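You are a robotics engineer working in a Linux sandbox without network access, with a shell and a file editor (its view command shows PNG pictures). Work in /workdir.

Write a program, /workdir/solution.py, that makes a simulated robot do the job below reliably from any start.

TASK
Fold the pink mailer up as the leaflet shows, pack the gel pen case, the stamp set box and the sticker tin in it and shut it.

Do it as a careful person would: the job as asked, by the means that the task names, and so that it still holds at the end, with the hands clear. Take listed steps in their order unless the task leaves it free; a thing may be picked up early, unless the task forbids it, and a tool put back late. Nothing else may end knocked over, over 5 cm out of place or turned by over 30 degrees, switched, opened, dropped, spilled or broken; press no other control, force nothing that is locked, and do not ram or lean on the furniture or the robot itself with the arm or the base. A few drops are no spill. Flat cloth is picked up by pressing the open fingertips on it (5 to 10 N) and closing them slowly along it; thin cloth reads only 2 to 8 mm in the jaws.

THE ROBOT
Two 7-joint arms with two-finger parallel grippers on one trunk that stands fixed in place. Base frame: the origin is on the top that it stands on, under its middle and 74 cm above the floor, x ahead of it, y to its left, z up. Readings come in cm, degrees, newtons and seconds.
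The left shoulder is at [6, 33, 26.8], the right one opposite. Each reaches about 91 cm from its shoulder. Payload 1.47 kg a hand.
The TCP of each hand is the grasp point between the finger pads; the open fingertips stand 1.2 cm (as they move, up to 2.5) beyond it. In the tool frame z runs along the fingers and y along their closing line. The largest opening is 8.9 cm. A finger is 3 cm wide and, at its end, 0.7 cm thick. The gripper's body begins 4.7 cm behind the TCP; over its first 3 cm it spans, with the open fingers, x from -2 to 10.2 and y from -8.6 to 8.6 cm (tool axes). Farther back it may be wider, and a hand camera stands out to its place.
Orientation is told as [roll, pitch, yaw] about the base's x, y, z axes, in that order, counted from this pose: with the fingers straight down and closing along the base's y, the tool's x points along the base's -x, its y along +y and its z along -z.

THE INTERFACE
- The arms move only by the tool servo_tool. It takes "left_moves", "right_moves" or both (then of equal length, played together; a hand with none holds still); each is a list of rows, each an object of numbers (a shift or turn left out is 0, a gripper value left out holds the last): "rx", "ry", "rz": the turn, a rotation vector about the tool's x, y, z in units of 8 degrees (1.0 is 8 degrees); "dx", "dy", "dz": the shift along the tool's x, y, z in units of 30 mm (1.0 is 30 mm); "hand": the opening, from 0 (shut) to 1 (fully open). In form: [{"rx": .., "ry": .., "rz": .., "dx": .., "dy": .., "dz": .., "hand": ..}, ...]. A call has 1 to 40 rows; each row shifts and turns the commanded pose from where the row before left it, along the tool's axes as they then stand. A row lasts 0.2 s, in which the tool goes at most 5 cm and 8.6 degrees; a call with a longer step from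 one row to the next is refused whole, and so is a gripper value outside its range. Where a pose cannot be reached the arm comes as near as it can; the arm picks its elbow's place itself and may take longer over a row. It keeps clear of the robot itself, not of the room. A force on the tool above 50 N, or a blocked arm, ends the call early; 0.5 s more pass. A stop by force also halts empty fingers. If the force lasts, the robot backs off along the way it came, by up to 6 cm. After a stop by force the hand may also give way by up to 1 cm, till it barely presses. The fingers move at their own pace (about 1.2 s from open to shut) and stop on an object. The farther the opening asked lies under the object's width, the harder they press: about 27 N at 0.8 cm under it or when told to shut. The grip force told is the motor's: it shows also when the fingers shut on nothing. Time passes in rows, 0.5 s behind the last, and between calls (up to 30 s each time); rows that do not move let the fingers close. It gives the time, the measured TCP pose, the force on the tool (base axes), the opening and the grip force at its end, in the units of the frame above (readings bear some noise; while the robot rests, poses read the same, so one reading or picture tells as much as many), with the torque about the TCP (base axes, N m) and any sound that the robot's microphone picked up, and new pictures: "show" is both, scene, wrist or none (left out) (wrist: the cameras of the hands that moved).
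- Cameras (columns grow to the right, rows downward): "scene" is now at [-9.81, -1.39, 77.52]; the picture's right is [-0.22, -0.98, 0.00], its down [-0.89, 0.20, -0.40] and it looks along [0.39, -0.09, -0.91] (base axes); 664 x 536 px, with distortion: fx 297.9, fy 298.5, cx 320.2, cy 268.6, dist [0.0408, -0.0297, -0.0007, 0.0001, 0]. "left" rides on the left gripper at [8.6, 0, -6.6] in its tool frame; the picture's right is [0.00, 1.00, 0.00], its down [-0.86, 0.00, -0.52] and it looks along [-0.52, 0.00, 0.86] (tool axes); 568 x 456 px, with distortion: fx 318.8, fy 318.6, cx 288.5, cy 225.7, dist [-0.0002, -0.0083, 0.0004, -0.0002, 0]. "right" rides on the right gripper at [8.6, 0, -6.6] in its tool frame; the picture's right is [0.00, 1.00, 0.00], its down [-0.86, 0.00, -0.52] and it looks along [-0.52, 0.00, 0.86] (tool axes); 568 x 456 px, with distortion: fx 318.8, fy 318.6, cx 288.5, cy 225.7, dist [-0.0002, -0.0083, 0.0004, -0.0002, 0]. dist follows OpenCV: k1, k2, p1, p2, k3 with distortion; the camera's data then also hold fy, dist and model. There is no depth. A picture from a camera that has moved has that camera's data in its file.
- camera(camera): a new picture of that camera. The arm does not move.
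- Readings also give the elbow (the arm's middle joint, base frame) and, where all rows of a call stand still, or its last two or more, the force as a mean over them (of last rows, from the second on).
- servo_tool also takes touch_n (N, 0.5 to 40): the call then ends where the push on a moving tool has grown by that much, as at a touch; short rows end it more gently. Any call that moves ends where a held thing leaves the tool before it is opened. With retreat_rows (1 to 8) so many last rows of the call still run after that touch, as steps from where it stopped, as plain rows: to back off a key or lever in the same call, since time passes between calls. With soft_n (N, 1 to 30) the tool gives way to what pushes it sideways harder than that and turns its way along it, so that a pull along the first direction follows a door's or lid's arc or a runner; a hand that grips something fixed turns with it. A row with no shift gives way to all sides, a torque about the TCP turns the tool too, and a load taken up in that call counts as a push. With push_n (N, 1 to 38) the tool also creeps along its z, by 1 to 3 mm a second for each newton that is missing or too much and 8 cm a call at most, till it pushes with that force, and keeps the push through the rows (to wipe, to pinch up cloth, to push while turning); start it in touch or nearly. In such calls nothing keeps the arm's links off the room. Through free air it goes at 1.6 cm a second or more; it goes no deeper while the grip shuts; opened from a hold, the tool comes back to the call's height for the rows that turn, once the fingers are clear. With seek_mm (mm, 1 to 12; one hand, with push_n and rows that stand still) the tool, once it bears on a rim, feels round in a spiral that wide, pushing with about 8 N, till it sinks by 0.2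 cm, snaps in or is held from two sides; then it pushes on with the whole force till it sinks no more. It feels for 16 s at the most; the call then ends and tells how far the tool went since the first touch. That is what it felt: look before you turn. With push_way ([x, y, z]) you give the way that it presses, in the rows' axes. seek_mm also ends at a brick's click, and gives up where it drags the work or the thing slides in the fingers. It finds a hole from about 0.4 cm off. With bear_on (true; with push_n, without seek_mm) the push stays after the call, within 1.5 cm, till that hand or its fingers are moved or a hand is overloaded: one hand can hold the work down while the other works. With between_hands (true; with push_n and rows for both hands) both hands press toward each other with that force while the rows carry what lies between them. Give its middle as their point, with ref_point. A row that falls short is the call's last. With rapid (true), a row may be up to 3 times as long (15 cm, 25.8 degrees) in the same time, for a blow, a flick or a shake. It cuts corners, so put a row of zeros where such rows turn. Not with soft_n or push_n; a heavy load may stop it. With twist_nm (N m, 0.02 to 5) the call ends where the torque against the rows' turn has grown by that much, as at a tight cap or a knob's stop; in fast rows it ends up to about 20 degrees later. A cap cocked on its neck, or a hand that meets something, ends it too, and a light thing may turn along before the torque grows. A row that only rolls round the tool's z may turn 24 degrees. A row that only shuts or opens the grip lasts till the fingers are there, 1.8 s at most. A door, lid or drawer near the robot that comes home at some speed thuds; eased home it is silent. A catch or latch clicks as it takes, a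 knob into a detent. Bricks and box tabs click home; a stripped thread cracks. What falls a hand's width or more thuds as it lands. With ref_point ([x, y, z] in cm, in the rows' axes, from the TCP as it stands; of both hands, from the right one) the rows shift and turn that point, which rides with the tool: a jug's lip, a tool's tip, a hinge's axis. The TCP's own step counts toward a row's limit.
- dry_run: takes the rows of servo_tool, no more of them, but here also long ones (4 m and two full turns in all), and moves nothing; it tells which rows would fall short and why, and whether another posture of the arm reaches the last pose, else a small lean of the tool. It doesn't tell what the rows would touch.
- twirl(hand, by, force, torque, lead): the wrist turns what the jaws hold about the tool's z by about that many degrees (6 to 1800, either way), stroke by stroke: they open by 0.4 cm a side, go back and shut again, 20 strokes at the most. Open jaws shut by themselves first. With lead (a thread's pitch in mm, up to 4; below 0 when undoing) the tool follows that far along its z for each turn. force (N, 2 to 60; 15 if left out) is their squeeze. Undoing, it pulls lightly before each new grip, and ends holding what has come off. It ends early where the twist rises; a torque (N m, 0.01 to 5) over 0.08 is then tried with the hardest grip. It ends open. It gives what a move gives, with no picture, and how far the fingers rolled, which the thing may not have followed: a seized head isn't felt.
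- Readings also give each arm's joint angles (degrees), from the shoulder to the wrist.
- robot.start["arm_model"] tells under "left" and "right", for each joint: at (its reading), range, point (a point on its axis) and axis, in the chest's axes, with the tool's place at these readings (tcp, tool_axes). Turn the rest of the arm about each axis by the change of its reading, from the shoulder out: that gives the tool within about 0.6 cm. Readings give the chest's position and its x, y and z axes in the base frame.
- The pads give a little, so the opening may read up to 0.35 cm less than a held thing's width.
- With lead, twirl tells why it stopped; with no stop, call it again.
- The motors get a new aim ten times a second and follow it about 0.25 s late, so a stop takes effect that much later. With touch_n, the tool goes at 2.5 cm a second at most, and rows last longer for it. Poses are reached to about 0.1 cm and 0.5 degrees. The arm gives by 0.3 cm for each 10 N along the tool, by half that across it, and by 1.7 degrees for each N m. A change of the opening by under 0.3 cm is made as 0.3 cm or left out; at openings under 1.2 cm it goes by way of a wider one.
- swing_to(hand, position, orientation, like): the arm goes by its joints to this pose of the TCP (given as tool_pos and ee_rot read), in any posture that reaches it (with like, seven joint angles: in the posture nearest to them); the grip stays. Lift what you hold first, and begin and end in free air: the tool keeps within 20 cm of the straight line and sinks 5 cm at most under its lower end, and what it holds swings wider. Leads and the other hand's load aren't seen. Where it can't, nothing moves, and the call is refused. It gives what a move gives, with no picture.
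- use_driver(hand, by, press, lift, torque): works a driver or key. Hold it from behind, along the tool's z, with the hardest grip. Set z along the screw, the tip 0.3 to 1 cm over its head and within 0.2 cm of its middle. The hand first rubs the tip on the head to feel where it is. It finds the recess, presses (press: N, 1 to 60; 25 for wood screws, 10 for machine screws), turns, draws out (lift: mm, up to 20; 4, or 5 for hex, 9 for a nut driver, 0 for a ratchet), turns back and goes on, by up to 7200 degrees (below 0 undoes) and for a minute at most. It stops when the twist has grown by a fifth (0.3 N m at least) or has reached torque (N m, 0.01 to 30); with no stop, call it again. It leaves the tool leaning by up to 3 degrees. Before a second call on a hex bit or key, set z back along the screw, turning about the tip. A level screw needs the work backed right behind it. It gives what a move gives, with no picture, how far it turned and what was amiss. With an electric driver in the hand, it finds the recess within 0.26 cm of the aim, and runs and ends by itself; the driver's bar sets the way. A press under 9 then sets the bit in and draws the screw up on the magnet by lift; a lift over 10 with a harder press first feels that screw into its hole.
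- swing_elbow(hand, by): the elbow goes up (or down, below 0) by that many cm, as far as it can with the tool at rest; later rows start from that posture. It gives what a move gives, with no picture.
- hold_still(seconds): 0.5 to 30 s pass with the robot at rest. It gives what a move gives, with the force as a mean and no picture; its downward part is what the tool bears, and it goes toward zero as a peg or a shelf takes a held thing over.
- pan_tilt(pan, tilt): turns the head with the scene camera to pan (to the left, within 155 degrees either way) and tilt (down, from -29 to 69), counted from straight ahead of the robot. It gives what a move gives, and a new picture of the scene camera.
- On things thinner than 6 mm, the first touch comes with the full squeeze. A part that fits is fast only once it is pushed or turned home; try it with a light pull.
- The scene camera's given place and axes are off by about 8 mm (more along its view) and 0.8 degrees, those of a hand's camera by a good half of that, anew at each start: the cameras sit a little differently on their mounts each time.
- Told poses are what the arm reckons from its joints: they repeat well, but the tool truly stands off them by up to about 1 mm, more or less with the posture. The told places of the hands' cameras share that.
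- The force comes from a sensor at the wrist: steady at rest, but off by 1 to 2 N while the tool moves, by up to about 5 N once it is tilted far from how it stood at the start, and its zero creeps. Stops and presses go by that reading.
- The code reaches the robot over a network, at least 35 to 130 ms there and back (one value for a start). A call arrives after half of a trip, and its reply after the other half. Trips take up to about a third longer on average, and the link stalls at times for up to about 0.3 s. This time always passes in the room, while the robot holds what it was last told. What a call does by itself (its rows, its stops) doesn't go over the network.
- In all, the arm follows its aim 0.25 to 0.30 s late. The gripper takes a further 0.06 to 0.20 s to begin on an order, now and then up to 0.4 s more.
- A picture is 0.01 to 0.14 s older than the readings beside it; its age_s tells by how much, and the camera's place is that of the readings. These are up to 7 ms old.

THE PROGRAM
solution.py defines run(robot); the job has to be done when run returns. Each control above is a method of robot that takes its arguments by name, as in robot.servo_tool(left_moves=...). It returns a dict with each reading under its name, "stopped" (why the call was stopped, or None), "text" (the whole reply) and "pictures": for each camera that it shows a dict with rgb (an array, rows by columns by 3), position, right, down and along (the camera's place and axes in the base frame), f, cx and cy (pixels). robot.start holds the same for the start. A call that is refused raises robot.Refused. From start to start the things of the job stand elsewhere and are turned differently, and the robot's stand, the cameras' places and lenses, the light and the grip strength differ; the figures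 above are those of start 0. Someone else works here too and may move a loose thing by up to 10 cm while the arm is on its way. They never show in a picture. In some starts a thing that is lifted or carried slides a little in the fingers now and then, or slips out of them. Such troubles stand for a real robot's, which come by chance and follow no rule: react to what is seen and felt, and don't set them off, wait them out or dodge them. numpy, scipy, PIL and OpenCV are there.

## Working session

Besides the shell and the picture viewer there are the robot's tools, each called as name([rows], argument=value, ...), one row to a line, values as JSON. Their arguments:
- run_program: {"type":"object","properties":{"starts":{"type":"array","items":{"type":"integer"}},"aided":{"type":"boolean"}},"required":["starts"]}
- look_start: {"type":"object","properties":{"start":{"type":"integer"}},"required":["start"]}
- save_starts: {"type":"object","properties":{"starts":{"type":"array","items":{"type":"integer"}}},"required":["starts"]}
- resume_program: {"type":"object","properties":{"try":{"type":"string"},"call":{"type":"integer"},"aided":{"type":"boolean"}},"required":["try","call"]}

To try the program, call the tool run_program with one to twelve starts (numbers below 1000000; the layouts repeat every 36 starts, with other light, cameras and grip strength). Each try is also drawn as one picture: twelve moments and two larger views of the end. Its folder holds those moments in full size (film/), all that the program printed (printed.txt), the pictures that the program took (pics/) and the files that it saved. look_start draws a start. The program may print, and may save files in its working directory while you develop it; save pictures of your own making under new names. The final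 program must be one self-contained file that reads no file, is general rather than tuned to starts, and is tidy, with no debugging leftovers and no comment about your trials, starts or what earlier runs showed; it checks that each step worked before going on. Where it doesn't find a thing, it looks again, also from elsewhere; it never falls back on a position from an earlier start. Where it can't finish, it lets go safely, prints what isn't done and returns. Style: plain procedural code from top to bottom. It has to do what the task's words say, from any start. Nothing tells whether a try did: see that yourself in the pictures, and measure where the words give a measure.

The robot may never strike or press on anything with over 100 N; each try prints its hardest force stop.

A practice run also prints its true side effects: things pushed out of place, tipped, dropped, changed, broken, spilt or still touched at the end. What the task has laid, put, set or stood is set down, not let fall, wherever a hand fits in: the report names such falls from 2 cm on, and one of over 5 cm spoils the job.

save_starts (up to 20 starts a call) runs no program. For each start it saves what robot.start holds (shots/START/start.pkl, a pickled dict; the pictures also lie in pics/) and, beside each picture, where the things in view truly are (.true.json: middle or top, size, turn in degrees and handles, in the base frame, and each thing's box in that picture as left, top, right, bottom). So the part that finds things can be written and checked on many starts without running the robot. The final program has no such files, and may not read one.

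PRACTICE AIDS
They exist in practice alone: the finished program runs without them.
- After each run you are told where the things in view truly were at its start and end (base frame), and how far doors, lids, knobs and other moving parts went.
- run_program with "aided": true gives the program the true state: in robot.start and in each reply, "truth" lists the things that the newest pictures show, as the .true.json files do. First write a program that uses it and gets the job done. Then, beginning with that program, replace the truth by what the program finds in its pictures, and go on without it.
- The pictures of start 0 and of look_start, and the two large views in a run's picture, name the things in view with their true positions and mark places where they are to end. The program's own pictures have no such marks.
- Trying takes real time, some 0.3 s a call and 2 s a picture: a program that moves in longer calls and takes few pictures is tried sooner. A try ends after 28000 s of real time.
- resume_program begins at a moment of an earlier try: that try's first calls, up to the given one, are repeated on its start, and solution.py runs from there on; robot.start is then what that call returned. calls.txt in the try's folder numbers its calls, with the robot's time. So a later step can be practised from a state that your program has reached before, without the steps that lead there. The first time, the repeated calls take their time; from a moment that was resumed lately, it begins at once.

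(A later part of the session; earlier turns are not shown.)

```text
truly, parts that move: pink mailer front wall turns from 90 (shut) to 0 (open) degrees: 0 at the start, -44.4 to 91.1 on the way, 90.6 at the end; pink mailer right outer wall turns from 90 (shut) to 0 (open) degrees: -0 at the start, -1.8 to 90.4 on the way, 89.6 at the end; pink mailer back wall turns from 90 (shut) to 0 (open) degrees: -0 at the start, -0.1 to 137.4 on the way, 89.7 at the end; pink mailer right front ear turns from 90 (shut) to 0 (open) degrees: -0 at the start, -0 to 164.1 on the way, 89.5 at the end; pink mailer right back ear turns from 90 (shut) to 0 (open) degrees: 0 at the start, 0 to 159.6 on the way, 89.5 at the end; pink mailer right wall top turns from 90 (shut) to 0 (open) degrees: 0 at the start, 0 to 93.9 on the way, 90 at the end; pink mailer left outer wall turns from 90 (shut) to 0 (open) degrees: -0 at the start, -2 to 90 on the way, 89.6 at the end; pink mailer left front ear turns from 90 (shut) to 0 (open) degrees: -0 at the start, -0 to 164.6 on the way, 89.5 at the end
Done: the mailer is folded, packed and shut.

start 534: the program ran to its end; ended at 680 s after 364 calls; force stops 0; side effects: none; picture: runs/113_start534/film.png
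truly, at the start (base frame, cm): pink mailer middle [35.4, -51.0, 0.2], turned 59.0 degrees; gel pen case middle [17.9, -21.5, 1.4], turned -175.0 degrees; pink mailer inside top [35.1, -50.8, 0.3], turned 59.0 degrees; stamp set box middle [17.2, -13.0, 1.5], turned -175.0 degrees; sticker tin middle [16.5, -4.6, 1.4], turned -175.0 degrees; pink mailer right front ear middle [49.2, -45.4, 0.2], turned to -0.0 degrees (shut 90.0, open 0.0); pink mailer front wall middle [43.2, -55.6, 0.2], turned to 0.0 degrees (shut 90.0, open 0.0); pink mailer right outer wall middle [42.1, -39.8, 0.2], turned to -0.0 degrees (shut 90.0, open 0.0); pink mailer right wall top middle [43.9, -36.7, 0.2], turned to -0.0 degrees (shut 90.0, open 0.0); pink mailer right inner wall middle [45.8, -33.6, 0.2], turned to 0.0 degrees (shut 90.0, open 0.0); pink mailer right back ear middle [33.8, -36.2, 0.2], turned to 0.0 degrees (shut 90.0, open 0.0); pink mailer back wall middle [27.6, -46.3, 0.2], turned to -0.0 degrees (shut 90.0, open 0.0); pink mailer left front ear middle [37.1, -65.7, 0.2], turned to -0.0 degrees (shut 90.0, open 0.0); pink mailer left outer wall middle [28.8, -62.1, 0.2], turned to -0.0 degrees (shut 90.0, open 0.0); order board middle [17.2, -13.0, 0.3], turned -175.0 degrees; pink mailer right lid wing middle [25.5, -32.3, 0.2], turned to 0.0 degrees (shut 90.0, open 0.0)
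truly, at the end (base frame, cm): pink mailer middle [43.4, -41.0, 0.2], turned 96.0 degrees; stamp set box middle [44.0, -41.1, 2.8], turned -84.0 degrees; sticker tin middle [43.5, -41.0, 4.4], turned 97.0 degrees; pink mailer right wall top middle [42.5, -31.8, 6.9], turned to 85.7 degrees (shut 90.0, open 0.0); pink mailer right lid wing middle [42.3, -32.8, 4.3], turned to 94.9 degrees (shut 90.0, open 0.0); pink mailer right inner wall middle [42.5, -32.2, 3.6], turned to 93.7 degrees (shut 90.0, open 0.0); pink mailer right outer wall middle [42.4, -31.4, 3.5], turned to 89.6 degrees (shut 90.0, open 0.0); pink mailer lid middle [43.2, -41.0, 6.8], turned to 91.0 degrees (shut 90.0, open 0.0); pink mailer tuck flap middle [48.8, -40.4, 3.8], turned to 88.6 degrees (shut 90.0, open 0.0); pink mailer back wall middle [37.7, -41.6, 3.5], turned to 89.4 degrees (shut 90.0, open 0.0); pink mailer front wall middle [49.1, -40.4, 3.5], turned to 90.5 degrees (shut 90.0, open 0.0); pink mailer left wall top middle [44.4, -50.2, 6.9], turned to 85.7 degrees (shut 90.0, open 0.0); pink mailer left outer wall middle [44.4, -50.5, 3.5], turned to 89.6 degrees (shut 90.0, open 0.0); pink mailer left lid wing middle [44.0, -49.0, 4.4], turned to 99.6 degrees (shut 90.0, open 0.0); pink mailer left inner wall middle [44.3, -49.8, 3.6], turned to 93.6 degrees (shut 90.0, open 0.0); pink mailer left back ear middle [41.2, -50.5, 3.4], turned to 89.5 degrees (shut 90.0, open 0.0)
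truly, parts that move: pink mailer right front ear turns from 90 (shut) to 0 (open) degrees: -0 at the start, -1.2 to 164.1 on the way, 89.5 at the end; pink mailer front wall turns from 90 (shut) to 0 (open) degrees: 0 at the start, -40.2 to 91.1 on the way, 90.5 at the end; pink mailer right outer wall turns from 90 (shut) to 0 (open) degrees: -0 at the start, -24.6 to 90.5 on the way, 89.6 at the end; pink mailer right wall top turns from 90 (shut) to 0 (open) degrees: -0 at the start, -0 to 88.3 on the way, 85.7 at the end; pink mailer right inner wall turns from 90 (shut) to 0 (open) degrees: 0 at the start, 0 to 109.5 on the way, 93.7 at the end; pink mailer right back ear turns from 90 (shut) to 0 (open) degrees: 0 at the start, -0.6 to 162.8 on the way, 89.5 at the end; pink mailer back wall turns from 90 (shut) to 0 (open) degrees: -0 at the start, -0 to 135.3 on the way, 89.4 at the end; pink mailer left front ear turns from 90 (shut) to 0 (open) degrees: -0 at the start, -0 to 162.2 on the way, 89.5 at the end
Done: the mailer is folded, packed and shut.

start 520: the program ran to its end; ended at 606 s after 312 calls; force stops 0; side effects: none; picture: runs/113_start520/film.png
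truly, at the start (base frame, cm): pink mailer middle [28.4, -55.3, 0.2], turned 82.0 degrees; gel pen case middle [26.4, -6.5, 1.4], turned -4.0 degrees; stamp set box middle [25.8, -14.9, 1.5], turned -4.0 degrees; sticker tin middle [25.1, -23.4, 1.4], turned -4.0 degrees; pink mailer right front ear middle [38.8, -44.8, 0.2], turned to -0.0 degrees (shut 90.0, open 0.0); pink mailer right outer wall middle [30.1, -42.4, 0.2], turned to -0.0 degrees (shut 90.0, open 0.0); pink mailer front wall middle [37.4, -56.5, 0.2], turned to 0.0 degrees (shut 90.0, open 0.0); pink mailer right wall top middle [30.6, -38.8, 0.2], turned to 0.0 degrees (shut 90.0, open 0.0); pink mailer right inner wall middle [31.1, -35.2, 0.2], turned to 0.0 degrees (shut 90.0, open 0.0); pink mailer left front ear middle [35.7, -68.2, 0.2], turned to -0.0 degrees (shut 90.0, open 0.0); pink mailer back wall middle [19.3, -54.0, 0.2], turned to -0.0 degrees (shut 90.0, open 0.0); burnisher middle [41.5, 19.0, 1.2], turned 94.0 degrees; pink mailer left outer wall middle [26.6, -68.1, 0.2], turned to -0.0 degrees (shut 90.0, open 0.0); order board middle [25.8, -14.9, 0.3], turned -4.0 degrees; pink mailer left back ear middle [17.9, -65.8, 0.2], turned to 0.0 degrees (shut 90.0, open 0.0); pink mailer lid middle [10.5, -52.8, 0.2], turned to -0.0 degrees (shut 90.0, open 0.0)
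truly, at the end (base frame, cm): pink mailer middle [39.3, -47.7, 0.2], turned 98.0 degrees; stamp set box middle [40.0, -47.4, 2.8], turned 98.0 degrees; sticker tin middle [39.3, -47.6, 4.4], turned 98.0 degrees; pink mailer right wall top middle [38.1, -38.5, 6.9], turned to 85.2 degrees (shut 90.0, open 0.0); pink mailer left wall top middle [40.5, -56.9, 6.9], turned to 87.6 degrees (shut 90.0, open 0.0); pink mailer right lid wing middle [38.0, -39.6, 4.3], turned to 95.9 degrees (shut 90.0, open 0.0); pink mailer lid middle [39.1, -47.7, 6.8], turned to 91.2 degrees (shut 90.0, open 0.0); pink mailer right inner wall middle [38.1, -38.9, 3.6], turned to 94.1 degrees (shut 90.0, open 0.0); pink mailer right outer wall middle [38.0, -38.1, 3.5], turned to 89.6 degrees (shut 90.0, open 0.0); pink mailer left outer wall middle [40.6, -57.2, 3.5], turned to 89.6 degrees (shut 90.0, open 0.0); pink mailer left lid wing middle [40.1, -55.8, 4.3], turned to 97.4 degrees (shut 90.0, open 0.0); pink mailer left inner wall middle [40.5, -56.5, 3.6], turned to 91.7 degrees (shut 90.0, open 0.0); pink mailer left front ear middle [43.7, -56.4, 3.4], turned to 89.5 degrees (shut 90.0, open 0.0); pink mailer left back ear middle [37.3, -57.3, 3.4], turned to 89.5 degrees (shut 90.0, open 0.0); pink mailer tuck flap middle [44.6, -47.0, 3.7], turned to 88.3 degrees (shut 90.0, open 0.0); pink mailer back wall middle [33.6, -48.4, 3.5], turned to 89.4 degrees (shut 90.0, open 0.0)
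truly, parts that move: pink mailer right front ear turns from 90 (shut) to 0 (open) degrees: -0 at the start, -0 to 164.8 on the way, 89.5 at the end; pink mailer right outer wall turns from 90 (shut) to 0 (open) degrees: -0 at the start, -1.8 to 90.4 on the way, 89.6 at the end; pink mailer front wall turns from 90 (shut) to 0 (open) degrees: 0 at the start, -44.3 to 91.1 on the way, 90.2 at the end; pink mailer right wall top turns from 90 (shut) to 0 (open) degrees: 0 at the start, 0 to 87 on the way, 85.2 at the end; pink mailer right inner wall turns from 90 (shut) to 0 (open) degrees: 0 at the start, 0 to 109.1 on the way, 94.1 at the end; pink mailer left front ear turns from 90 (shut) to 0 (open) degrees: -0 at the start, -0 to 164.4 on the way, 89.5 at the end; pink mailer back wall turns from 90 (shut) to 0 (open) degrees: -0 at the start, -0 to 137.5 on the way, 89.4 at the end; pink mailer left outer wall turns from 90 (shut) to 0 (open) degrees: -0 at the start, -1.9 to 89.8 on the way, 89.6 at the end
Done: the mailer is folded, packed and shut.

start 521: the program ran to its end; ended at 669 s after 354 calls; force stops 0; side effects: none; picture: runs/113_start521/film.png
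truly, at the start (base frame, cm): pink mailer middle [33.8, -47.5, 0.2], turned 55.0 degrees; gel pen case middle [29.9, -7.3, 1.4], turned -154.0 degrees; pink mailer inside top [33.5, -47.3, 0.3], turned 55.0 degrees; stamp set box middle [26.3, 0.3, 1.5], turned -154.0 degrees; sticker tin middle [22.6, 8.0, 1.4], turned -154.0 degrees; pink mailer front wall middle [41.3, -52.6, 0.2], turned to 0.0 degrees (shut 90.0, open 0.0); pink mailer left front ear middle [34.5, -62.3, 0.2], turned to -0.0 degrees (shut 90.0, open 0.0); pink mailer left outer wall middle [26.4, -58.1, 0.2], turned to -0.0 degrees (shut 90.0, open 0.0); pink mailer left wall top middle [24.3, -61.2, 0.2], turned to 0.0 degrees (shut 90.0, open 0.0); pink mailer right front ear middle [47.9, -42.9, 0.2], turned to -0.0 degrees (shut 90.0, open 0.0); pink mailer back wall middle [26.3, -42.3, 0.2], turned to -0.0 degrees (shut 90.0, open 0.0); pink mailer left inner wall middle [22.3, -64.2, 0.2], turned to 0.0 degrees (shut 90.0, open 0.0); pink mailer right outer wall middle [41.2, -36.8, 0.2], turned to -0.0 degrees (shut 90.0, open 0.0); order board middle [26.3, 0.3, 0.3], turned -154.0 degrees; pink mailer right wall top middle [43.2, -33.8, 0.2], turned to 0.0 degrees (shut 90.0, open 0.0); pink mailer right back ear middle [33.1, -32.7, 0.2], turned to 0.0 degrees (shut 90.0, open 0.0)
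truly, at the end (base frame, cm): pink mailer middle [41.8, -30.2, 0.2], turned 90.0 degrees; pink mailer inside top [41.4, -30.2, 0.3], turned 90.0 degrees; stamp set box middle [42.5, -30.3, 2.8], turned 90.0 degrees; sticker tin middle [41.9, -30.6, 4.4], turned -90.0 degrees; pink mailer right wall top middle [41.7, -20.9, 6.8], turned to 91.9 degrees (shut 90.0, open 0.0); pink mailer right lid wing middle [41.5, -21.9, 4.2], turned to 94.3 degrees (shut 90.0, open 0.0); pink mailer right outer wall middle [41.7, -20.6, 3.5], turned to 89.6 degrees (shut 90.0, open 0.0); pink mailer right inner wall middle [41.7, -21.3, 3.5], turned to 87.5 degrees (shut 90.0, open 0.0); pink mailer lid middle [41.6, -30.2, 6.7], turned to 91.5 degrees (shut 90.0, open 0.0); pink mailer tuck flap middle [47.2, -30.2, 3.5], turned to 88.1 degrees (shut 90.0, open 0.0); pink mailer front wall middle [47.5, -30.2, 3.5], turned to 90.3 degrees (shut 90.0, open 0.0); pink mailer back wall middle [36.0, -30.3, 3.5], turned to 90.1 degrees (shut 90.0, open 0.0); pink mailer left wall top middle [41.8, -39.5, 6.9], turned to 86.3 degrees (shut 90.0, open 0.0); pink mailer left outer wall middle [41.9, -39.8, 3.5], turned to 89.6 degrees (shut 90.0, open 0.0); pink mailer left lid wing middle [41.6, -38.4, 4.2], turned to 94.9 degrees (shut 90.0, open 0.0); pink mailer left inner wall middle [41.8, -39.1, 3.6], turned to 93.1 degrees (shut 90.0, open 0.0)
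truly, parts that move: pink mailer front wall turns from 90 (shut) to 0 (open) degrees: 0 at the start, -43.5 to 92.4 on the way, 90.3 at the end; pink mailer left front ear turns from 90 (shut) to 0 (open) degrees: -0 at the start, -0 to 165.3 on the way, 89.5 at the end; pink mailer left outer wall turns from 90 (shut) to 0 (open) degrees: -0 at the start, -1.7 to 90.3 on the way, 89.6 at the end; pink mailer left wall top turns from 90 (shut) to 0 (open) degrees: 0 at the start, 0 to 87.5 on the way, 86.3 at the end; pink mailer right front ear turns from 90 (shut) to 0 (open) degrees: -0 at the start, -0 to 167.6 on the way, 89.5 at the end; pink mailer back wall turns from 90 (shut) to 0 (open) degrees: -0 at the start, -0.1 to 137.2 on the way, 90.1 at the end; pink mailer left inner wall turns from 90 (shut) to 0 (open) degrees: 0 at the start, 0 to 108.9 on the way, 93.1 at the end; pink mailer right outer wall turns from 90 (shut) to 0 (open) degrees: -0 at the start, -1.3 to 90.4 on the way, 89.6 at the end
Done: the mailer is folded, packed and shut.

start 510: the program ran to its end; ended at 616 s after 328 calls; force stops 0; side effects: none; picture: runs/113_start510/film.png
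truly, at the start (base frame, cm): pink mailer middle [20.2, 9.0, 0.2], turned 130.0 degrees; gel pen case middle [14.5, 64.4, 1.4], turned 11.0 degrees; pink mailer inside top [19.9, 8.8, 0.3], turned 130.0 degrees; stamp set box middle [16.1, 56.1, 1.5], turned 11.0 degrees; sticker tin middle [17.8, 47.7, 1.4], turned 11.0 degrees; pink mailer left front ear middle [34.7, 5.8, 0.2], turned to -0.0 degrees (shut 90.0, open 0.0); order board middle [16.1, 56.1, 0.3], turned 11.0 degrees; caddy middle [16.5, 93.0, 1.8], turned 90.0 degrees; pink mailer left wall top middle [31.0, -3.7, 0.2], turned to 0.0 degrees (shut 90.0, open 0.0); pink mailer left inner wall middle [33.3, -6.5, 0.2], turned to 0.0 degrees (shut 90.0, open 0.0); pink mailer left outer wall middle [28.6, -0.9, 0.2], turned to -0.0 degrees (shut 90.0, open 0.0); pink mailer front wall middle [27.2, 14.9, 0.2], turned to 0.0 degrees (shut 90.0, open 0.0); burnisher middle [31.5, 89.0, 1.2], turned 94.0 degrees; pink mailer left back ear middle [21.0, -5.8, 0.2], turned to 0.0 degrees (shut 90.0, open 0.0); pink mailer right front ear middle [19.5, 23.8, 0.2], turned to -0.0 degrees (shut 90.0, open 0.0); pink mailer back wall middle [13.3, 3.1, 0.2], turned to -0.0 degrees (shut 90.0, open 0.0)
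truly, at the end (base frame, cm): pink mailer left wall top middle [33.4, 16.8, 6.9], turned to 87.0 degrees (shut 90.0, open 0.0); pink mailer left lid wing middle [33.2, 17.8, 4.3], turned to 93.6 degrees (shut 90.0, open 0.0); pink mailer left inner wall middle [33.4, 17.2, 3.6], turned to 92.4 degrees (shut 90.0, open 0.0); pink mailer left outer wall middle [33.4, 16.5, 3.5], turned to 89.6 degrees (shut 90.0, open 0.0); pink mailer lid middle [33.6, 26.1, 6.8], turned to 91.4 degrees (shut 90.0, open 0.0); pink mailer tuck flap middle [39.2, 25.8, 3.7], turned to 88.2 degrees (shut 90.0, open 0.0); pink mailer right wall top middle [34.2, 35.3, 6.9], turned to 87.9 degrees (shut 90.0, open 0.0); pink mailer back wall middle [28.0, 26.3, 3.5], turned to 89.5 degrees (shut 90.0, open 0.0); pink mailer front wall middle [39.5, 25.8, 3.5], turned to 90.6 degrees (shut 90.0, open 0.0); pink mailer right outer wall middle [34.3, 35.6, 3.5], turned to 89.6 degrees (shut 90.0, open 0.0); pink mailer right lid wing middle [34.0, 34.2, 4.3], turned to 97.8 degrees (shut 90.0, open 0.0); pink mailer right inner wall middle [34.2, 34.9, 3.6], turned to 91.5 degrees (shut 90.0, open 0.0); order board middle [16.1, 56.1, 0.3], turned 11.0 degrees
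truly, parts that move: pink mailer left front ear turns from 90 (shut) to 0 (open) degrees: -0 at the start, -0 to 166.3 on the way, 89.5 at the end; pink mailer left wall top turns from 90 (shut) to 0 (open) degrees: 0 at the start, 0 to 87.2 on the way, 87 at the end; pink mailer left inner wall turns from 90 (shut) to 0 (open) degrees: 0 at the start, 0 to 105.7 on the way, 92.4 at the end; pink mailer left outer wall turns from 90 (shut) to 0 (open) degrees: -0 at the start, -1.4 to 90.5 on the way, 89.6 at the end; pink mailer front wall turns from 90 (shut) to 0 (open) degrees: 0 at the start, -43.6 to 91.1 on the way, 90.6 at the end; pink mailer left back ear turns from 90 (shut) to 0 (open) degrees: 0 at the start, 0 to 157 on the way, 89.5 at the end; pink mailer right front ear turns from 90 (shut) to 0 (open) degrees: -0 at the start, -0 to 165.6 on the way, 89.5 at the end; pink mailer back wall turns from 90 (shut) to 0 (open) degrees: -0 at the start, -0 to 137.1 on the way, 89.5 at the end
Done: the mailer is folded, packed and shut.

start 532: the program ran to its end; ended at 338 s after 191 calls; force stops 1, the hardest at 50 N; side effects: none; picture: runs/113_start532/film.png
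truly, at the start (base frame, cm): pink mailer middle [36.3, -36.5, 0.2], turned 127.0 degrees; gel pen case middle [31.9, -6.4, 1.4], turned -100.0 degrees; pink mailer inside top [35.9, -36.7, 0.3], turned 127.0 degrees; stamp set box middle [23.6, -4.9, 1.5], turned -100.0 degrees; sticker tin middle [15.2, -3.4, 1.4], turned -100.0 degrees; order board middle [23.6, -4.9, 0.3], turned -100.0 degrees; pink mailer left back ear middle [36.1, -51.3, 0.2], turned to 0.0 degrees (shut 90.0, open 0.0); pink mailer right front ear middle [36.4, -21.6, 0.2], turned to -0.0 degrees (shut 90.0, open 0.0); pink mailer left lid wing middle [28.3, -56.0, 0.2], turned to 0.0 degrees (shut 90.0, open 0.0); pink mailer back wall middle [28.9, -41.9, 0.2], turned to -0.0 degrees (shut 90.0, open 0.0); pink mailer left outer wall middle [44.0, -46.9, 0.2], turned to -0.0 degrees (shut 90.0, open 0.0); pink mailer left wall top middle [46.2, -49.8, 0.2], turned to -0.0 degrees (shut 90.0, open 0.0); pink mailer lid middle [21.8, -47.2, 0.2], turned to -0.0 degrees (shut 90.0, open 0.0); pink mailer left inner wall middle [48.3, -52.7, 0.2], turned to 0.0 degrees (shut 90.0, open 0.0); pink mailer right inner wall middle [24.2, -20.2, 0.2], turned to 0.0 degrees (shut 90.0, open 0.0); pink mailer right wall top middle [26.3, -23.1, 0.2], turned to 0.0 degrees (shut 90.0, open 0.0)
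truly, at the end (base frame, cm): pink mailer middle [40.8, -36.8, 4.7], turned 141.0 degrees; gel pen case middle [32.0, -5.9, 1.4], turned -99.0 degrees; pink mailer inside top [40.5, -37.1, 4.5], turned 141.0 degrees; stamp set box middle [23.6, -4.5, 1.5], turned -99.0 degrees; sticker tin middle [15.2, -3.2, 1.4], turned -99.0 degrees; pink mailer front wall middle [42.5, -34.7, 12.5], turned to 50.3 degrees (shut 90.0, open 0.0); pink mailer right front ear middle [33.7, -30.7, 11.8], turned to 89.1 degrees (shut 90.0, open 0.0); pink mailer left front ear middle [48.2, -42.5, 11.8], turned to 87.6 degrees (shut 90.0, open 0.0); pink mailer right outer wall middle [30.2, -30.1, 5.8], turned to 32.5 degrees (shut 90.0, open 0.0); pink mailer right wall top middle [26.8, -29.5, 7.0], turned to 18.1 degrees (shut 90.0, open 0.0); pink mailer left outer wall middle [50.5, -45.3, 5.1], turned to 9.6 degrees (shut 90.0, open 0.0); pink mailer left wall top middle [53.0, -47.9, 5.4], turned to -0.2 degrees (shut 90.0, open 0.0); pink mailer right inner wall middle [24.0, -30.5, 9.0], turned to 15.6 degrees (shut 90.0, open 0.0); pink mailer left inner wall middle [55.5, -50.5, 5.8], turned to 0.1 degrees (shut 90.0, open 0.0); order board middle [23.6, -4.5, 0.3], turned -99.0 degrees; pink mailer right back ear middle [29.9, -35.6, 3.4], turned to 89.8 degrees (shut 90.0, open 0.0)
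truly, parts that move: pink mailer left back ear turns from 90 (shut) to 0 (open) degrees: 0 at the start, -0.5 to 157.9 on the way, 41.3 at the end; pink mailer right front ear turns from 90 (shut) to 0 (open) degrees: -0 at the start, -0 to 164.7 on the way, 89.1 at the end; pink mailer left lid wing turns from 90 (shut) to 0 (open) degrees: 0 at the start, 0 to 1.5 on the way, 0.8 at the end; pink mailer back wall turns from 90 (shut) to 0 (open) degrees: -0 at the start, -0 to 137.3 on the way, 67.9 at the end; pink mailer left outer wall turns from 90 (shut) to 0 (open) degrees: -0 at the start, -1.8 to 33 on the way, 9.6 at the end; pink mailer left wall top turns from 90 (shut) to 0 (open) degrees: -0 at the start, -0.2 to 1.3 on the way, -0.2 at the end; pink mailer lid turns from 90 (shut) to 0 (open) degrees: -0 at the start, -46.7 to 2.6 on the way, -21.2 at the end; pink mailer left inner wall turns from 90 (shut) to 0 (open) degrees: 0 at the start, 0 to 1.3 on the way, 0.1 at the end
Not done: folding the mailer, packing it, shutting it; the mailer is not to be seen as it should be.

start 529: the program ran to its end; ended at 592 s after 333 calls; force stops 1, the hardest at 50 N; side effects: none; picture: runs/113_start529/film.png
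truly, at the start (base frame, cm): pink mailer middle [31.4, -20.0, 0.2], turned 94.0 degrees; gel pen case middle [14.9, 6.6, 1.4], turned 123.0 degrees; pink mailer inside top [31.0, -20.0, 0.3], turned 94.0 degrees; stamp set box middle [22.0, 11.2, 1.5], turned 123.0 degrees; sticker tin middle [29.1, 15.9, 1.4], turned 123.0 degrees; pink mailer front wall middle [40.4, -19.4, 0.2], turned to 0.0 degrees (shut 90.0, open 0.0); pink mailer right inner wall middle [30.0, 0.2, 0.2], turned to 0.0 degrees (shut 90.0, open 0.0); pink mailer left front ear middle [41.1, -31.2, 0.2], turned to -0.0 degrees (shut 90.0, open 0.0); order board middle [22.0, 11.2, 0.3], turned 123.0 degrees; pink mailer left outer wall middle [32.2, -32.9, 0.2], turned to -0.0 degrees (shut 90.0, open 0.0); pink mailer right wall top middle [30.3, -3.4, 0.2], turned to 0.0 degrees (shut 90.0, open 0.0); pink mailer left wall top middle [32.5, -36.6, 0.2], turned to 0.0 degrees (shut 90.0, open 0.0); pink mailer right front ear middle [39.5, -7.6, 0.2], turned to -0.0 degrees (shut 90.0, open 0.0); pink mailer right outer wall middle [30.5, -7.1, 0.2], turned to -0.0 degrees (shut 90.0, open 0.0); pink mailer left inner wall middle [32.7, -40.2, 0.2], turned to 0.0 degrees (shut 90.0, open 0.0); pink mailer back wall middle [22.3, -20.6, 0.2], turned to -0.0 degrees (shut 90.0, open 0.0)
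truly, at the end (base frame, cm): pink mailer middle [38.9, -20.7, 0.2], turned 88.0 degrees; gel pen case middle [40.1, -21.1, 1.1], turned 89.0 degrees; pink mailer inside top [38.5, -20.7, 0.3], turned 88.0 degrees; stamp set box middle [39.5, -20.4, 2.8], turned -91.0 degrees; sticker tin middle [39.0, -20.7, 4.4], turned 87.0 degrees; pink mailer right wall top middle [39.2, -11.4, 6.9], turned to 85.2 degrees (shut 90.0, open 0.0); pink mailer right lid wing middle [39.0, -12.5, 4.2], turned to 96.6 degrees (shut 90.0, open 0.0); pink mailer lid middle [38.8, -20.7, 6.7], turned to 91.5 degrees (shut 90.0, open 0.0); pink mailer right inner wall middle [39.2, -11.8, 3.6], turned to 94.2 degrees (shut 90.0, open 0.0); pink mailer right outer wall middle [39.2, -11.1, 3.5], turned to 89.6 degrees (shut 90.0, open 0.0); pink mailer left wall top middle [38.7, -30.0, 6.9], turned to 88.9 degrees (shut 90.0, open 0.0); pink mailer tuck flap middle [44.4, -20.8, 3.5], turned to 88.1 degrees (shut 90.0, open 0.0); pink mailer front wall middle [44.7, -20.8, 3.5], turned to 90.2 degrees (shut 90.0, open 0.0); pink mailer back wall middle [33.2, -20.5, 3.5], turned to 90.2 degrees (shut 90.0, open 0.0); pink mailer left outer wall middle [38.7, -30.3, 3.5], turned to 89.6 degrees (shut 90.0, open 0.0); pink mailer left lid wing middle [38.5, -28.7, 4.2], turned to 99.3 degrees (shut 90.0, open 0.0)
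truly, parts that move: pink mailer front wall turns from 90 (shut) to 0 (open) degrees: 0 at the start, -43 to 91 on the way, 90.2 at the end; pink mailer right inner wall turns from 90 (shut) to 0 (open) degrees: 0 at the start, 0 to 109.3 on the way, 94.2 at the end; pink mailer left front ear turns from 90 (shut) to 0 (open) degrees: -0 at the start, -0 to 164.3 on the way, 89.5 at the end; pink mailer left outer wall turns from 90 (shut) to 0 (open) degrees: -0 at the start, -1.8 to 90.4 on the way, 89.6 at the end; pink mailer right wall top turns from 90 (shut) to 0 (open) degrees: 0 at the start, 0 to 86.3 on the way, 85.2 at the end; pink mailer left wall top turns from 90 (shut) to 0 (open) degrees: 0 at the start, 0 to 90.7 on the way, 88.9 at the end; pink mailer right front ear turns from 90 (shut) to 0 (open) degrees: -0 at the start, -0 to 162.2 on the way, 89.5 at the end; pink mailer right outer wall turns from 90 (shut) to 0 (open) degrees: -0 at the start, -0.3 to 90.4 on the way, 89.6 at the end
Done: the mailer is folded, packed and shut.

start 536: the program ran to its end; ended at 562 s after 301 calls; force stops 0; side effects: none; picture: runs/113_start536/film.png
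truly, at the start (base frame, cm): pink mailer middle [39.6, -24.5, 0.2], turned 89.0 degrees; gel pen case middle [22.2, -2.8, 1.4], turned -179.0 degrees; pink mailer inside top [39.2, -24.5, 0.3], turned 89.0 degrees; stamp set box middle [22.0, 5.7, 1.5], turned -179.0 degrees; sticker tin middle [21.8, 14.2, 1.4], turned -179.0 degrees; pink mailer left outer wall middle [39.3, -37.5, 0.2], turned to -0.0 degrees (shut 90.0, open 0.0); pink mailer left front ear middle [48.3, -36.6, 0.2], turned to -0.0 degrees (shut 90.0, open 0.0); pink mailer left wall top middle [39.2, -41.2, 0.2], turned to 0.0 degrees (shut 90.0, open 0.0); pink mailer left inner wall middle [39.1, -44.8, 0.2], turned to 0.0 degrees (shut 90.0, open 0.0); pink mailer left back ear middle [30.3, -36.1, 0.2], turned to 0.0 degrees (shut 90.0, open 0.0); pink mailer front wall middle [48.6, -24.8, 0.2], turned to -0.0 degrees (shut 90.0, open 0.0); pink mailer right inner wall middle [40.1, -4.3, 0.2], turned to 0.0 degrees (shut 90.0, open 0.0); pink mailer right front ear middle [48.8, -13.0, 0.2], turned to -0.0 degrees (shut 90.0, open 0.0); pink mailer right wall top middle [40.0, -7.9, 0.2], turned to 0.0 degrees (shut 90.0, open 0.0); pink mailer right outer wall middle [39.9, -11.6, 0.2], turned to -0.0 degrees (shut 90.0, open 0.0); pink mailer back wall middle [30.5, -24.3, 0.2], turned to -0.0 degrees (shut 90.0, open 0.0)
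truly, at the end (base frame, cm): pink mailer middle [43.1, -24.6, 0.2], turned 90.0 degrees; gel pen case middle [44.2, -24.8, 1.1], turned -91.0 degrees; pink mailer inside top [42.7, -24.6, 0.3], turned 90.0 degrees; stamp set box middle [43.7, -24.7, 2.8], turned -90.0 degrees; sticker tin middle [43.0, -24.9, 4.4], turned -90.0 degrees; pink mailer right wall top middle [43.0, -15.4, 6.9], turned to 81.1 degrees (shut 90.0, open 0.0); pink mailer right lid wing middle [42.8, -16.4, 4.3], turned to 94.6 degrees (shut 90.0, open 0.0); pink mailer right inner wall middle [43.0, -15.8, 3.7], turned to 98.2 degrees (shut 90.0, open 0.0); pink mailer right outer wall middle [43.0, -15.0, 3.5], turned to 89.6 degrees (shut 90.0, open 0.0); pink mailer lid middle [42.8, -24.6, 6.8], turned to 91.4 degrees (shut 90.0, open 0.0); pink mailer tuck flap middle [48.4, -24.6, 3.7], turned to 88.2 degrees (shut 90.0, open 0.0); pink mailer back wall middle [37.3, -24.7, 3.5], turned to 89.5 degrees (shut 90.0, open 0.0); pink mailer front wall middle [48.8, -24.6, 3.5], turned to 90.5 degrees (shut 90.0, open 0.0); pink mailer left wall top middle [43.1, -33.9, 6.9], turned to 86.6 degrees (shut 90.0, open 0.0); pink mailer left outer wall middle [43.1, -34.2, 3.5], turned to 89.6 degrees (shut 90.0, open 0.0); pink mailer left lid wing middle [42.8, -32.7, 4.3], turned to 98.8 degrees (shut 90.0, open 0.0)
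truly, parts that move: pink mailer left outer wall turns from 90 (shut) to 0 (open) degrees: -0 at the start, -1.5 to 90 on the way, 89.6 at the end; pink mailer left front ear turns from 90 (shut) to 0 (open) degrees: -0 at the start, -0 to 164.3 on the way, 89.5 at the end; pink mailer left wall top turns from 90 (shut) to 0 (open) degrees: 0 at the start, 0 to 87.7 on the way, 86.6 at the end; pink mailer left inner wall turns from 90 (shut) to 0 (open) degrees: 0 at the start, 0 to 108.8 on the way, 92.8 at the end; pink mailer left back ear turns from 90 (shut) to 0 (open) degrees: 0 at the start, -0.4 to 158.3 on the way, 89.5 at the end; pink mailer front wall turns from 90 (shut) to 0 (open) degrees: -0 at the start, -42.7 to 91 on the way, 90.5 at the end; pink mailer right inner wall turns from 90 (shut) to 0 (open) degrees: 0 at the start, 0 to 109 on the way, 98.2 at the end; pink mailer right front ear turns from 90 (shut) to 0 (open) degrees: -0 at the start, -0 to 165.1 on the way, 89.5 at the end
Done: the mailer is folded, packed and shut.

start 513: the program ran to its end; ended at 565 s after 297 calls; force stops 0; side effects: none; picture: runs/113_start513/film.png
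truly, at the start (base frame, cm): pink mailer middle [39.5, -24.0, 0.2], turned 97.0 degrees; gel pen case middle [17.6, 19.8, 1.4], turned -2.0 degrees; pink mailer inside top [39.2, -24.0, 0.3], turned 97.0 degrees; stamp set box middle [17.4, 11.3, 1.5], turned -2.0 degrees; sticker tin middle [17.1, 2.8, 1.4], turned -2.0 degrees; pink mailer front wall middle [48.6, -22.9, 0.2], turned to -0.0 degrees (shut 90.0, open 0.0); pink mailer left front ear middle [49.8, -34.6, 0.2], turned to -0.0 degrees (shut 90.0, open 0.0); pink mailer left outer wall middle [41.1, -36.8, 0.2], turned to -0.0 degrees (shut 90.0, open 0.0); pink mailer left wall top middle [41.5, -40.5, 0.2], turned to 0.0 degrees (shut 90.0, open 0.0); pink mailer back wall middle [30.5, -25.0, 0.2], turned to -0.0 degrees (shut 90.0, open 0.0); pink mailer right inner wall middle [37.2, -3.8, 0.2], turned to 0.0 degrees (shut 90.0, open 0.0); pink mailer left back ear middle [32.0, -36.7, 0.2], turned to 0.0 degrees (shut 90.0, open 0.0); pink mailer right front ear middle [47.1, -11.2, 0.2], turned to -0.0 degrees (shut 90.0, open 0.0); pink mailer left inner wall middle [41.9, -44.1, 0.2], turned to 0.0 degrees (shut 90.0, open 0.0); pink mailer right outer wall middle [38.0, -11.1, 0.2], turned to -0.0 degrees (shut 90.0, open 0.0); pink mailer right wall top middle [37.6, -7.4, 0.2], turned to 0.0 degrees (shut 90.0, open 0.0)
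truly, at the end (base frame, cm): pink mailer middle [44.4, -21.5, 0.2], turned 93.0 degrees; pink mailer inside top [44.0, -21.5, 0.3], turned 93.0 degrees; stamp set box middle [45.4, -21.7, 2.8], turned -87.0 degrees; sticker tin middle [44.4, -21.8, 4.4], turned 94.0 degrees; pink mailer right wall top middle [43.9, -12.2, 6.9], turned to 87.2 degrees (shut 90.0, open 0.0); pink mailer right lid wing middle [43.7, -13.3, 4.3], turned to 95.3 degrees (shut 90.0, open 0.0); pink mailer right inner wall middle [43.9, -12.6, 3.6], turned to 92.2 degrees (shut 90.0, open 0.0); pink mailer right outer wall middle [43.8, -11.9, 3.5], turned to 89.6 degrees (shut 90.0, open 0.0); pink mailer lid middle [44.2, -21.5, 6.8], turned to 91.4 degrees (shut 90.0, open 0.0); pink mailer tuck flap middle [49.8, -21.2, 3.7], turned to 88.2 degrees (shut 90.0, open 0.0); pink mailer back wall middle [38.6, -21.8, 3.5], turned to 89.5 degrees (shut 90.0, open 0.0); pink mailer front wall middle [50.1, -21.1, 3.5], turned to 90.4 degrees (shut 90.0, open 0.0); pink mailer left wall top middle [44.9, -30.7, 6.9], turned to 83.8 degrees (shut 90.0, open 0.0); pink mailer left outer wall middle [44.9, -31.1, 3.5], turned to 89.6 degrees (shut 90.0, open 0.0); pink mailer left lid wing middle [44.6, -29.5, 4.3], turned to 98.9 degrees (shut 90.0, open 0.0); pink mailer left inner wall middle [44.9, -30.3, 3.6], turned to 95.5 degrees (shut 90.0, open 0.0)
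truly, parts that move: pink mailer front wall turns from 90 (shut) to 0 (open) degrees: -0 at the start, -44.3 to 91.1 on the way, 90.4 at the end; pink mailer left front ear turns from 90 (shut) to 0 (open) degrees: -0 at the start, -0 to 165.2 on the way, 89.5 at the end; pink mailer left outer wall turns from 90 (shut) to 0 (open) degrees: -0 at the start, -1.8 to 90 on the way, 89.6 at the end; pink mailer left wall top turns from 90 (shut) to 0 (open) degrees: 0 at the start, 0 to 83.9 on the way, 83.8 at the end; pink mailer back wall turns from 90 (shut) to 0 (open) degrees: -0 at the start, -0 to 137.5 on the way, 89.5 at the end; pink mailer right inner wall turns from 90 (shut) to 0 (open) degrees: 0 at the start, 0 to 105.8 on the way, 92.2 at the end; pink mailer left back ear turns from 90 (shut) to 0 (open) degrees: 0 at the start, -0.7 to 158.3 on the way, 89.5 at the end; pink mailer right front ear turns from 90 (shut) to 0 (open) degrees: -0 at the start, -0 to 164.7 on the way, 89.5 at the end
Done: the mailer is folded, packed and shut.

start 533: the program ran to its end; ended at 584 s after 326 calls; force stops 0; side effects: none; picture: runs/113_start533/film.png
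truly, at the start (base frame, cm): pink mailer middle [27.9, -53.2, 0.2], turned 76.0 degrees; gel pen case middle [40.6, -8.1, 1.4], turned -77.0 degrees; pink mailer inside top [27.5, -53.1, 0.3], turned 76.0 degrees; stamp set box middle [32.3, -10.0, 1.5], turned -77.0 degrees; sticker tin middle [24.0, -11.9, 1.4], turned -77.0 degrees; order board middle [32.3, -10.0, 0.3], turned -77.0 degrees; pink mailer front wall middle [36.7, -55.3, 0.2], turned to 0.0 degrees (shut 90.0, open 0.0); pink mailer right front ear middle [39.4, -43.8, 0.2], turned to -0.0 degrees (shut 90.0, open 0.0); pink mailer right outer wall middle [31.0, -40.6, 0.2], turned to -0.0 degrees (shut 90.0, open 0.0); pink mailer left front ear middle [33.8, -66.7, 0.2], turned to -0.0 degrees (shut 90.0, open 0.0); pink mailer right wall top middle [31.8, -37.0, 0.2], turned to 0.0 degrees (shut 90.0, open 0.0); pink mailer left outer wall middle [24.9, -65.7, 0.2], turned to -0.0 degrees (shut 90.0, open 0.0); pink mailer right inner wall middle [32.7, -33.5, 0.2], turned to 0.0 degrees (shut 90.0, open 0.0); burnisher middle [41.5, 19.0, 1.2], turned 94.0 degrees; pink mailer left wall top middle [24.0, -69.3, 0.2], turned to 0.0 degrees (shut 90.0, open 0.0); pink mailer left inner wall middle [23.1, -72.8, 0.2], turned to 0.0 degrees (shut 90.0, open 0.0)
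truly, at the end (base frame, cm): pink mailer middle [34.2, -41.0, 0.2], turned 95.0 degrees; gel pen case middle [35.4, -40.9, 1.1], turned -85.0 degrees; stamp set box middle [34.6, -40.9, 2.8], turned -85.0 degrees; sticker tin middle [34.0, -40.8, 4.4], turned -85.0 degrees; pink mailer right wall top middle [33.4, -31.8, 6.9], turned to 84.9 degrees (shut 90.0, open 0.0); pink mailer right lid wing middle [33.3, -32.9, 4.3], turned to 95.9 degrees (shut 90.0, open 0.0); pink mailer right inner wall middle [33.4, -32.1, 3.6], turned to 94.5 degrees (shut 90.0, open 0.0); pink mailer right outer wall middle [33.4, -31.4, 3.5], turned to 89.6 degrees (shut 90.0, open 0.0); pink mailer lid middle [34.0, -41.0, 6.7], turned to 91.5 degrees (shut 90.0, open 0.0); pink mailer tuck flap middle [39.6, -40.6, 3.6], turned to 88.1 degrees (shut 90.0, open 0.0); pink mailer back wall middle [28.4, -41.5, 3.5], turned to 89.7 degrees (shut 90.0, open 0.0); pink mailer front wall middle [39.9, -40.5, 3.5], turned to 90.6 degrees (shut 90.0, open 0.0); pink mailer left wall top middle [34.9, -50.2, 6.9], turned to 81.9 degrees (shut 90.0, open 0.0); pink mailer left outer wall middle [35.0, -50.6, 3.5], turned to 89.6 degrees (shut 90.0, open 0.0); pink mailer left lid wing middle [34.6, -49.1, 4.3], turned to 97.4 degrees (shut 90.0, open 0.0); pink mailer left inner wall middle [34.9, -49.9, 3.7], turned to 97.4 degrees (shut 90.0, open 0.0)
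truly, parts that move: pink mailer front wall turns from 90 (shut) to 0 (open) degrees: 0 at the start, -44.4 to 91.1 on the way, 90.6 at the end; pink mailer right front ear turns from 90 (shut) to 0 (open) degrees: -0 at the start, -0 to 164 on the way, 89.5 at the end; pink mailer right outer wall turns from 90 (shut) to 0 (open) degrees: -0 at the start, -1.4 to 90.5 on the way, 89.6 at the end; pink mailer left front ear turns from 90 (shut) to 0 (open) degrees: -0 at the start, -0 to 165.2 on the way, 89.5 at the end; pink mailer right wall top turns from 90 (shut) to 0 (open) degrees: 0 at the start, 0 to 86.1 on the way, 84.9 at the end; pink mailer left outer wall turns from 90 (shut) to 0 (open) degrees: -0 at the start, -2 to 89.9 on the way, 89.6 at the end; pink mailer right inner wall turns from 90 (shut) to 0 (open) degrees: 0 at the start, 0 to 108.8 on the way, 94.5 at the end; pink mailer left wall top turns from 90 (shut) to 0 (open) degrees: 0 at the start, 0 to 81.9 on the way, 81.9 at the end
Done: the mailer is folded, packed and shut.
```

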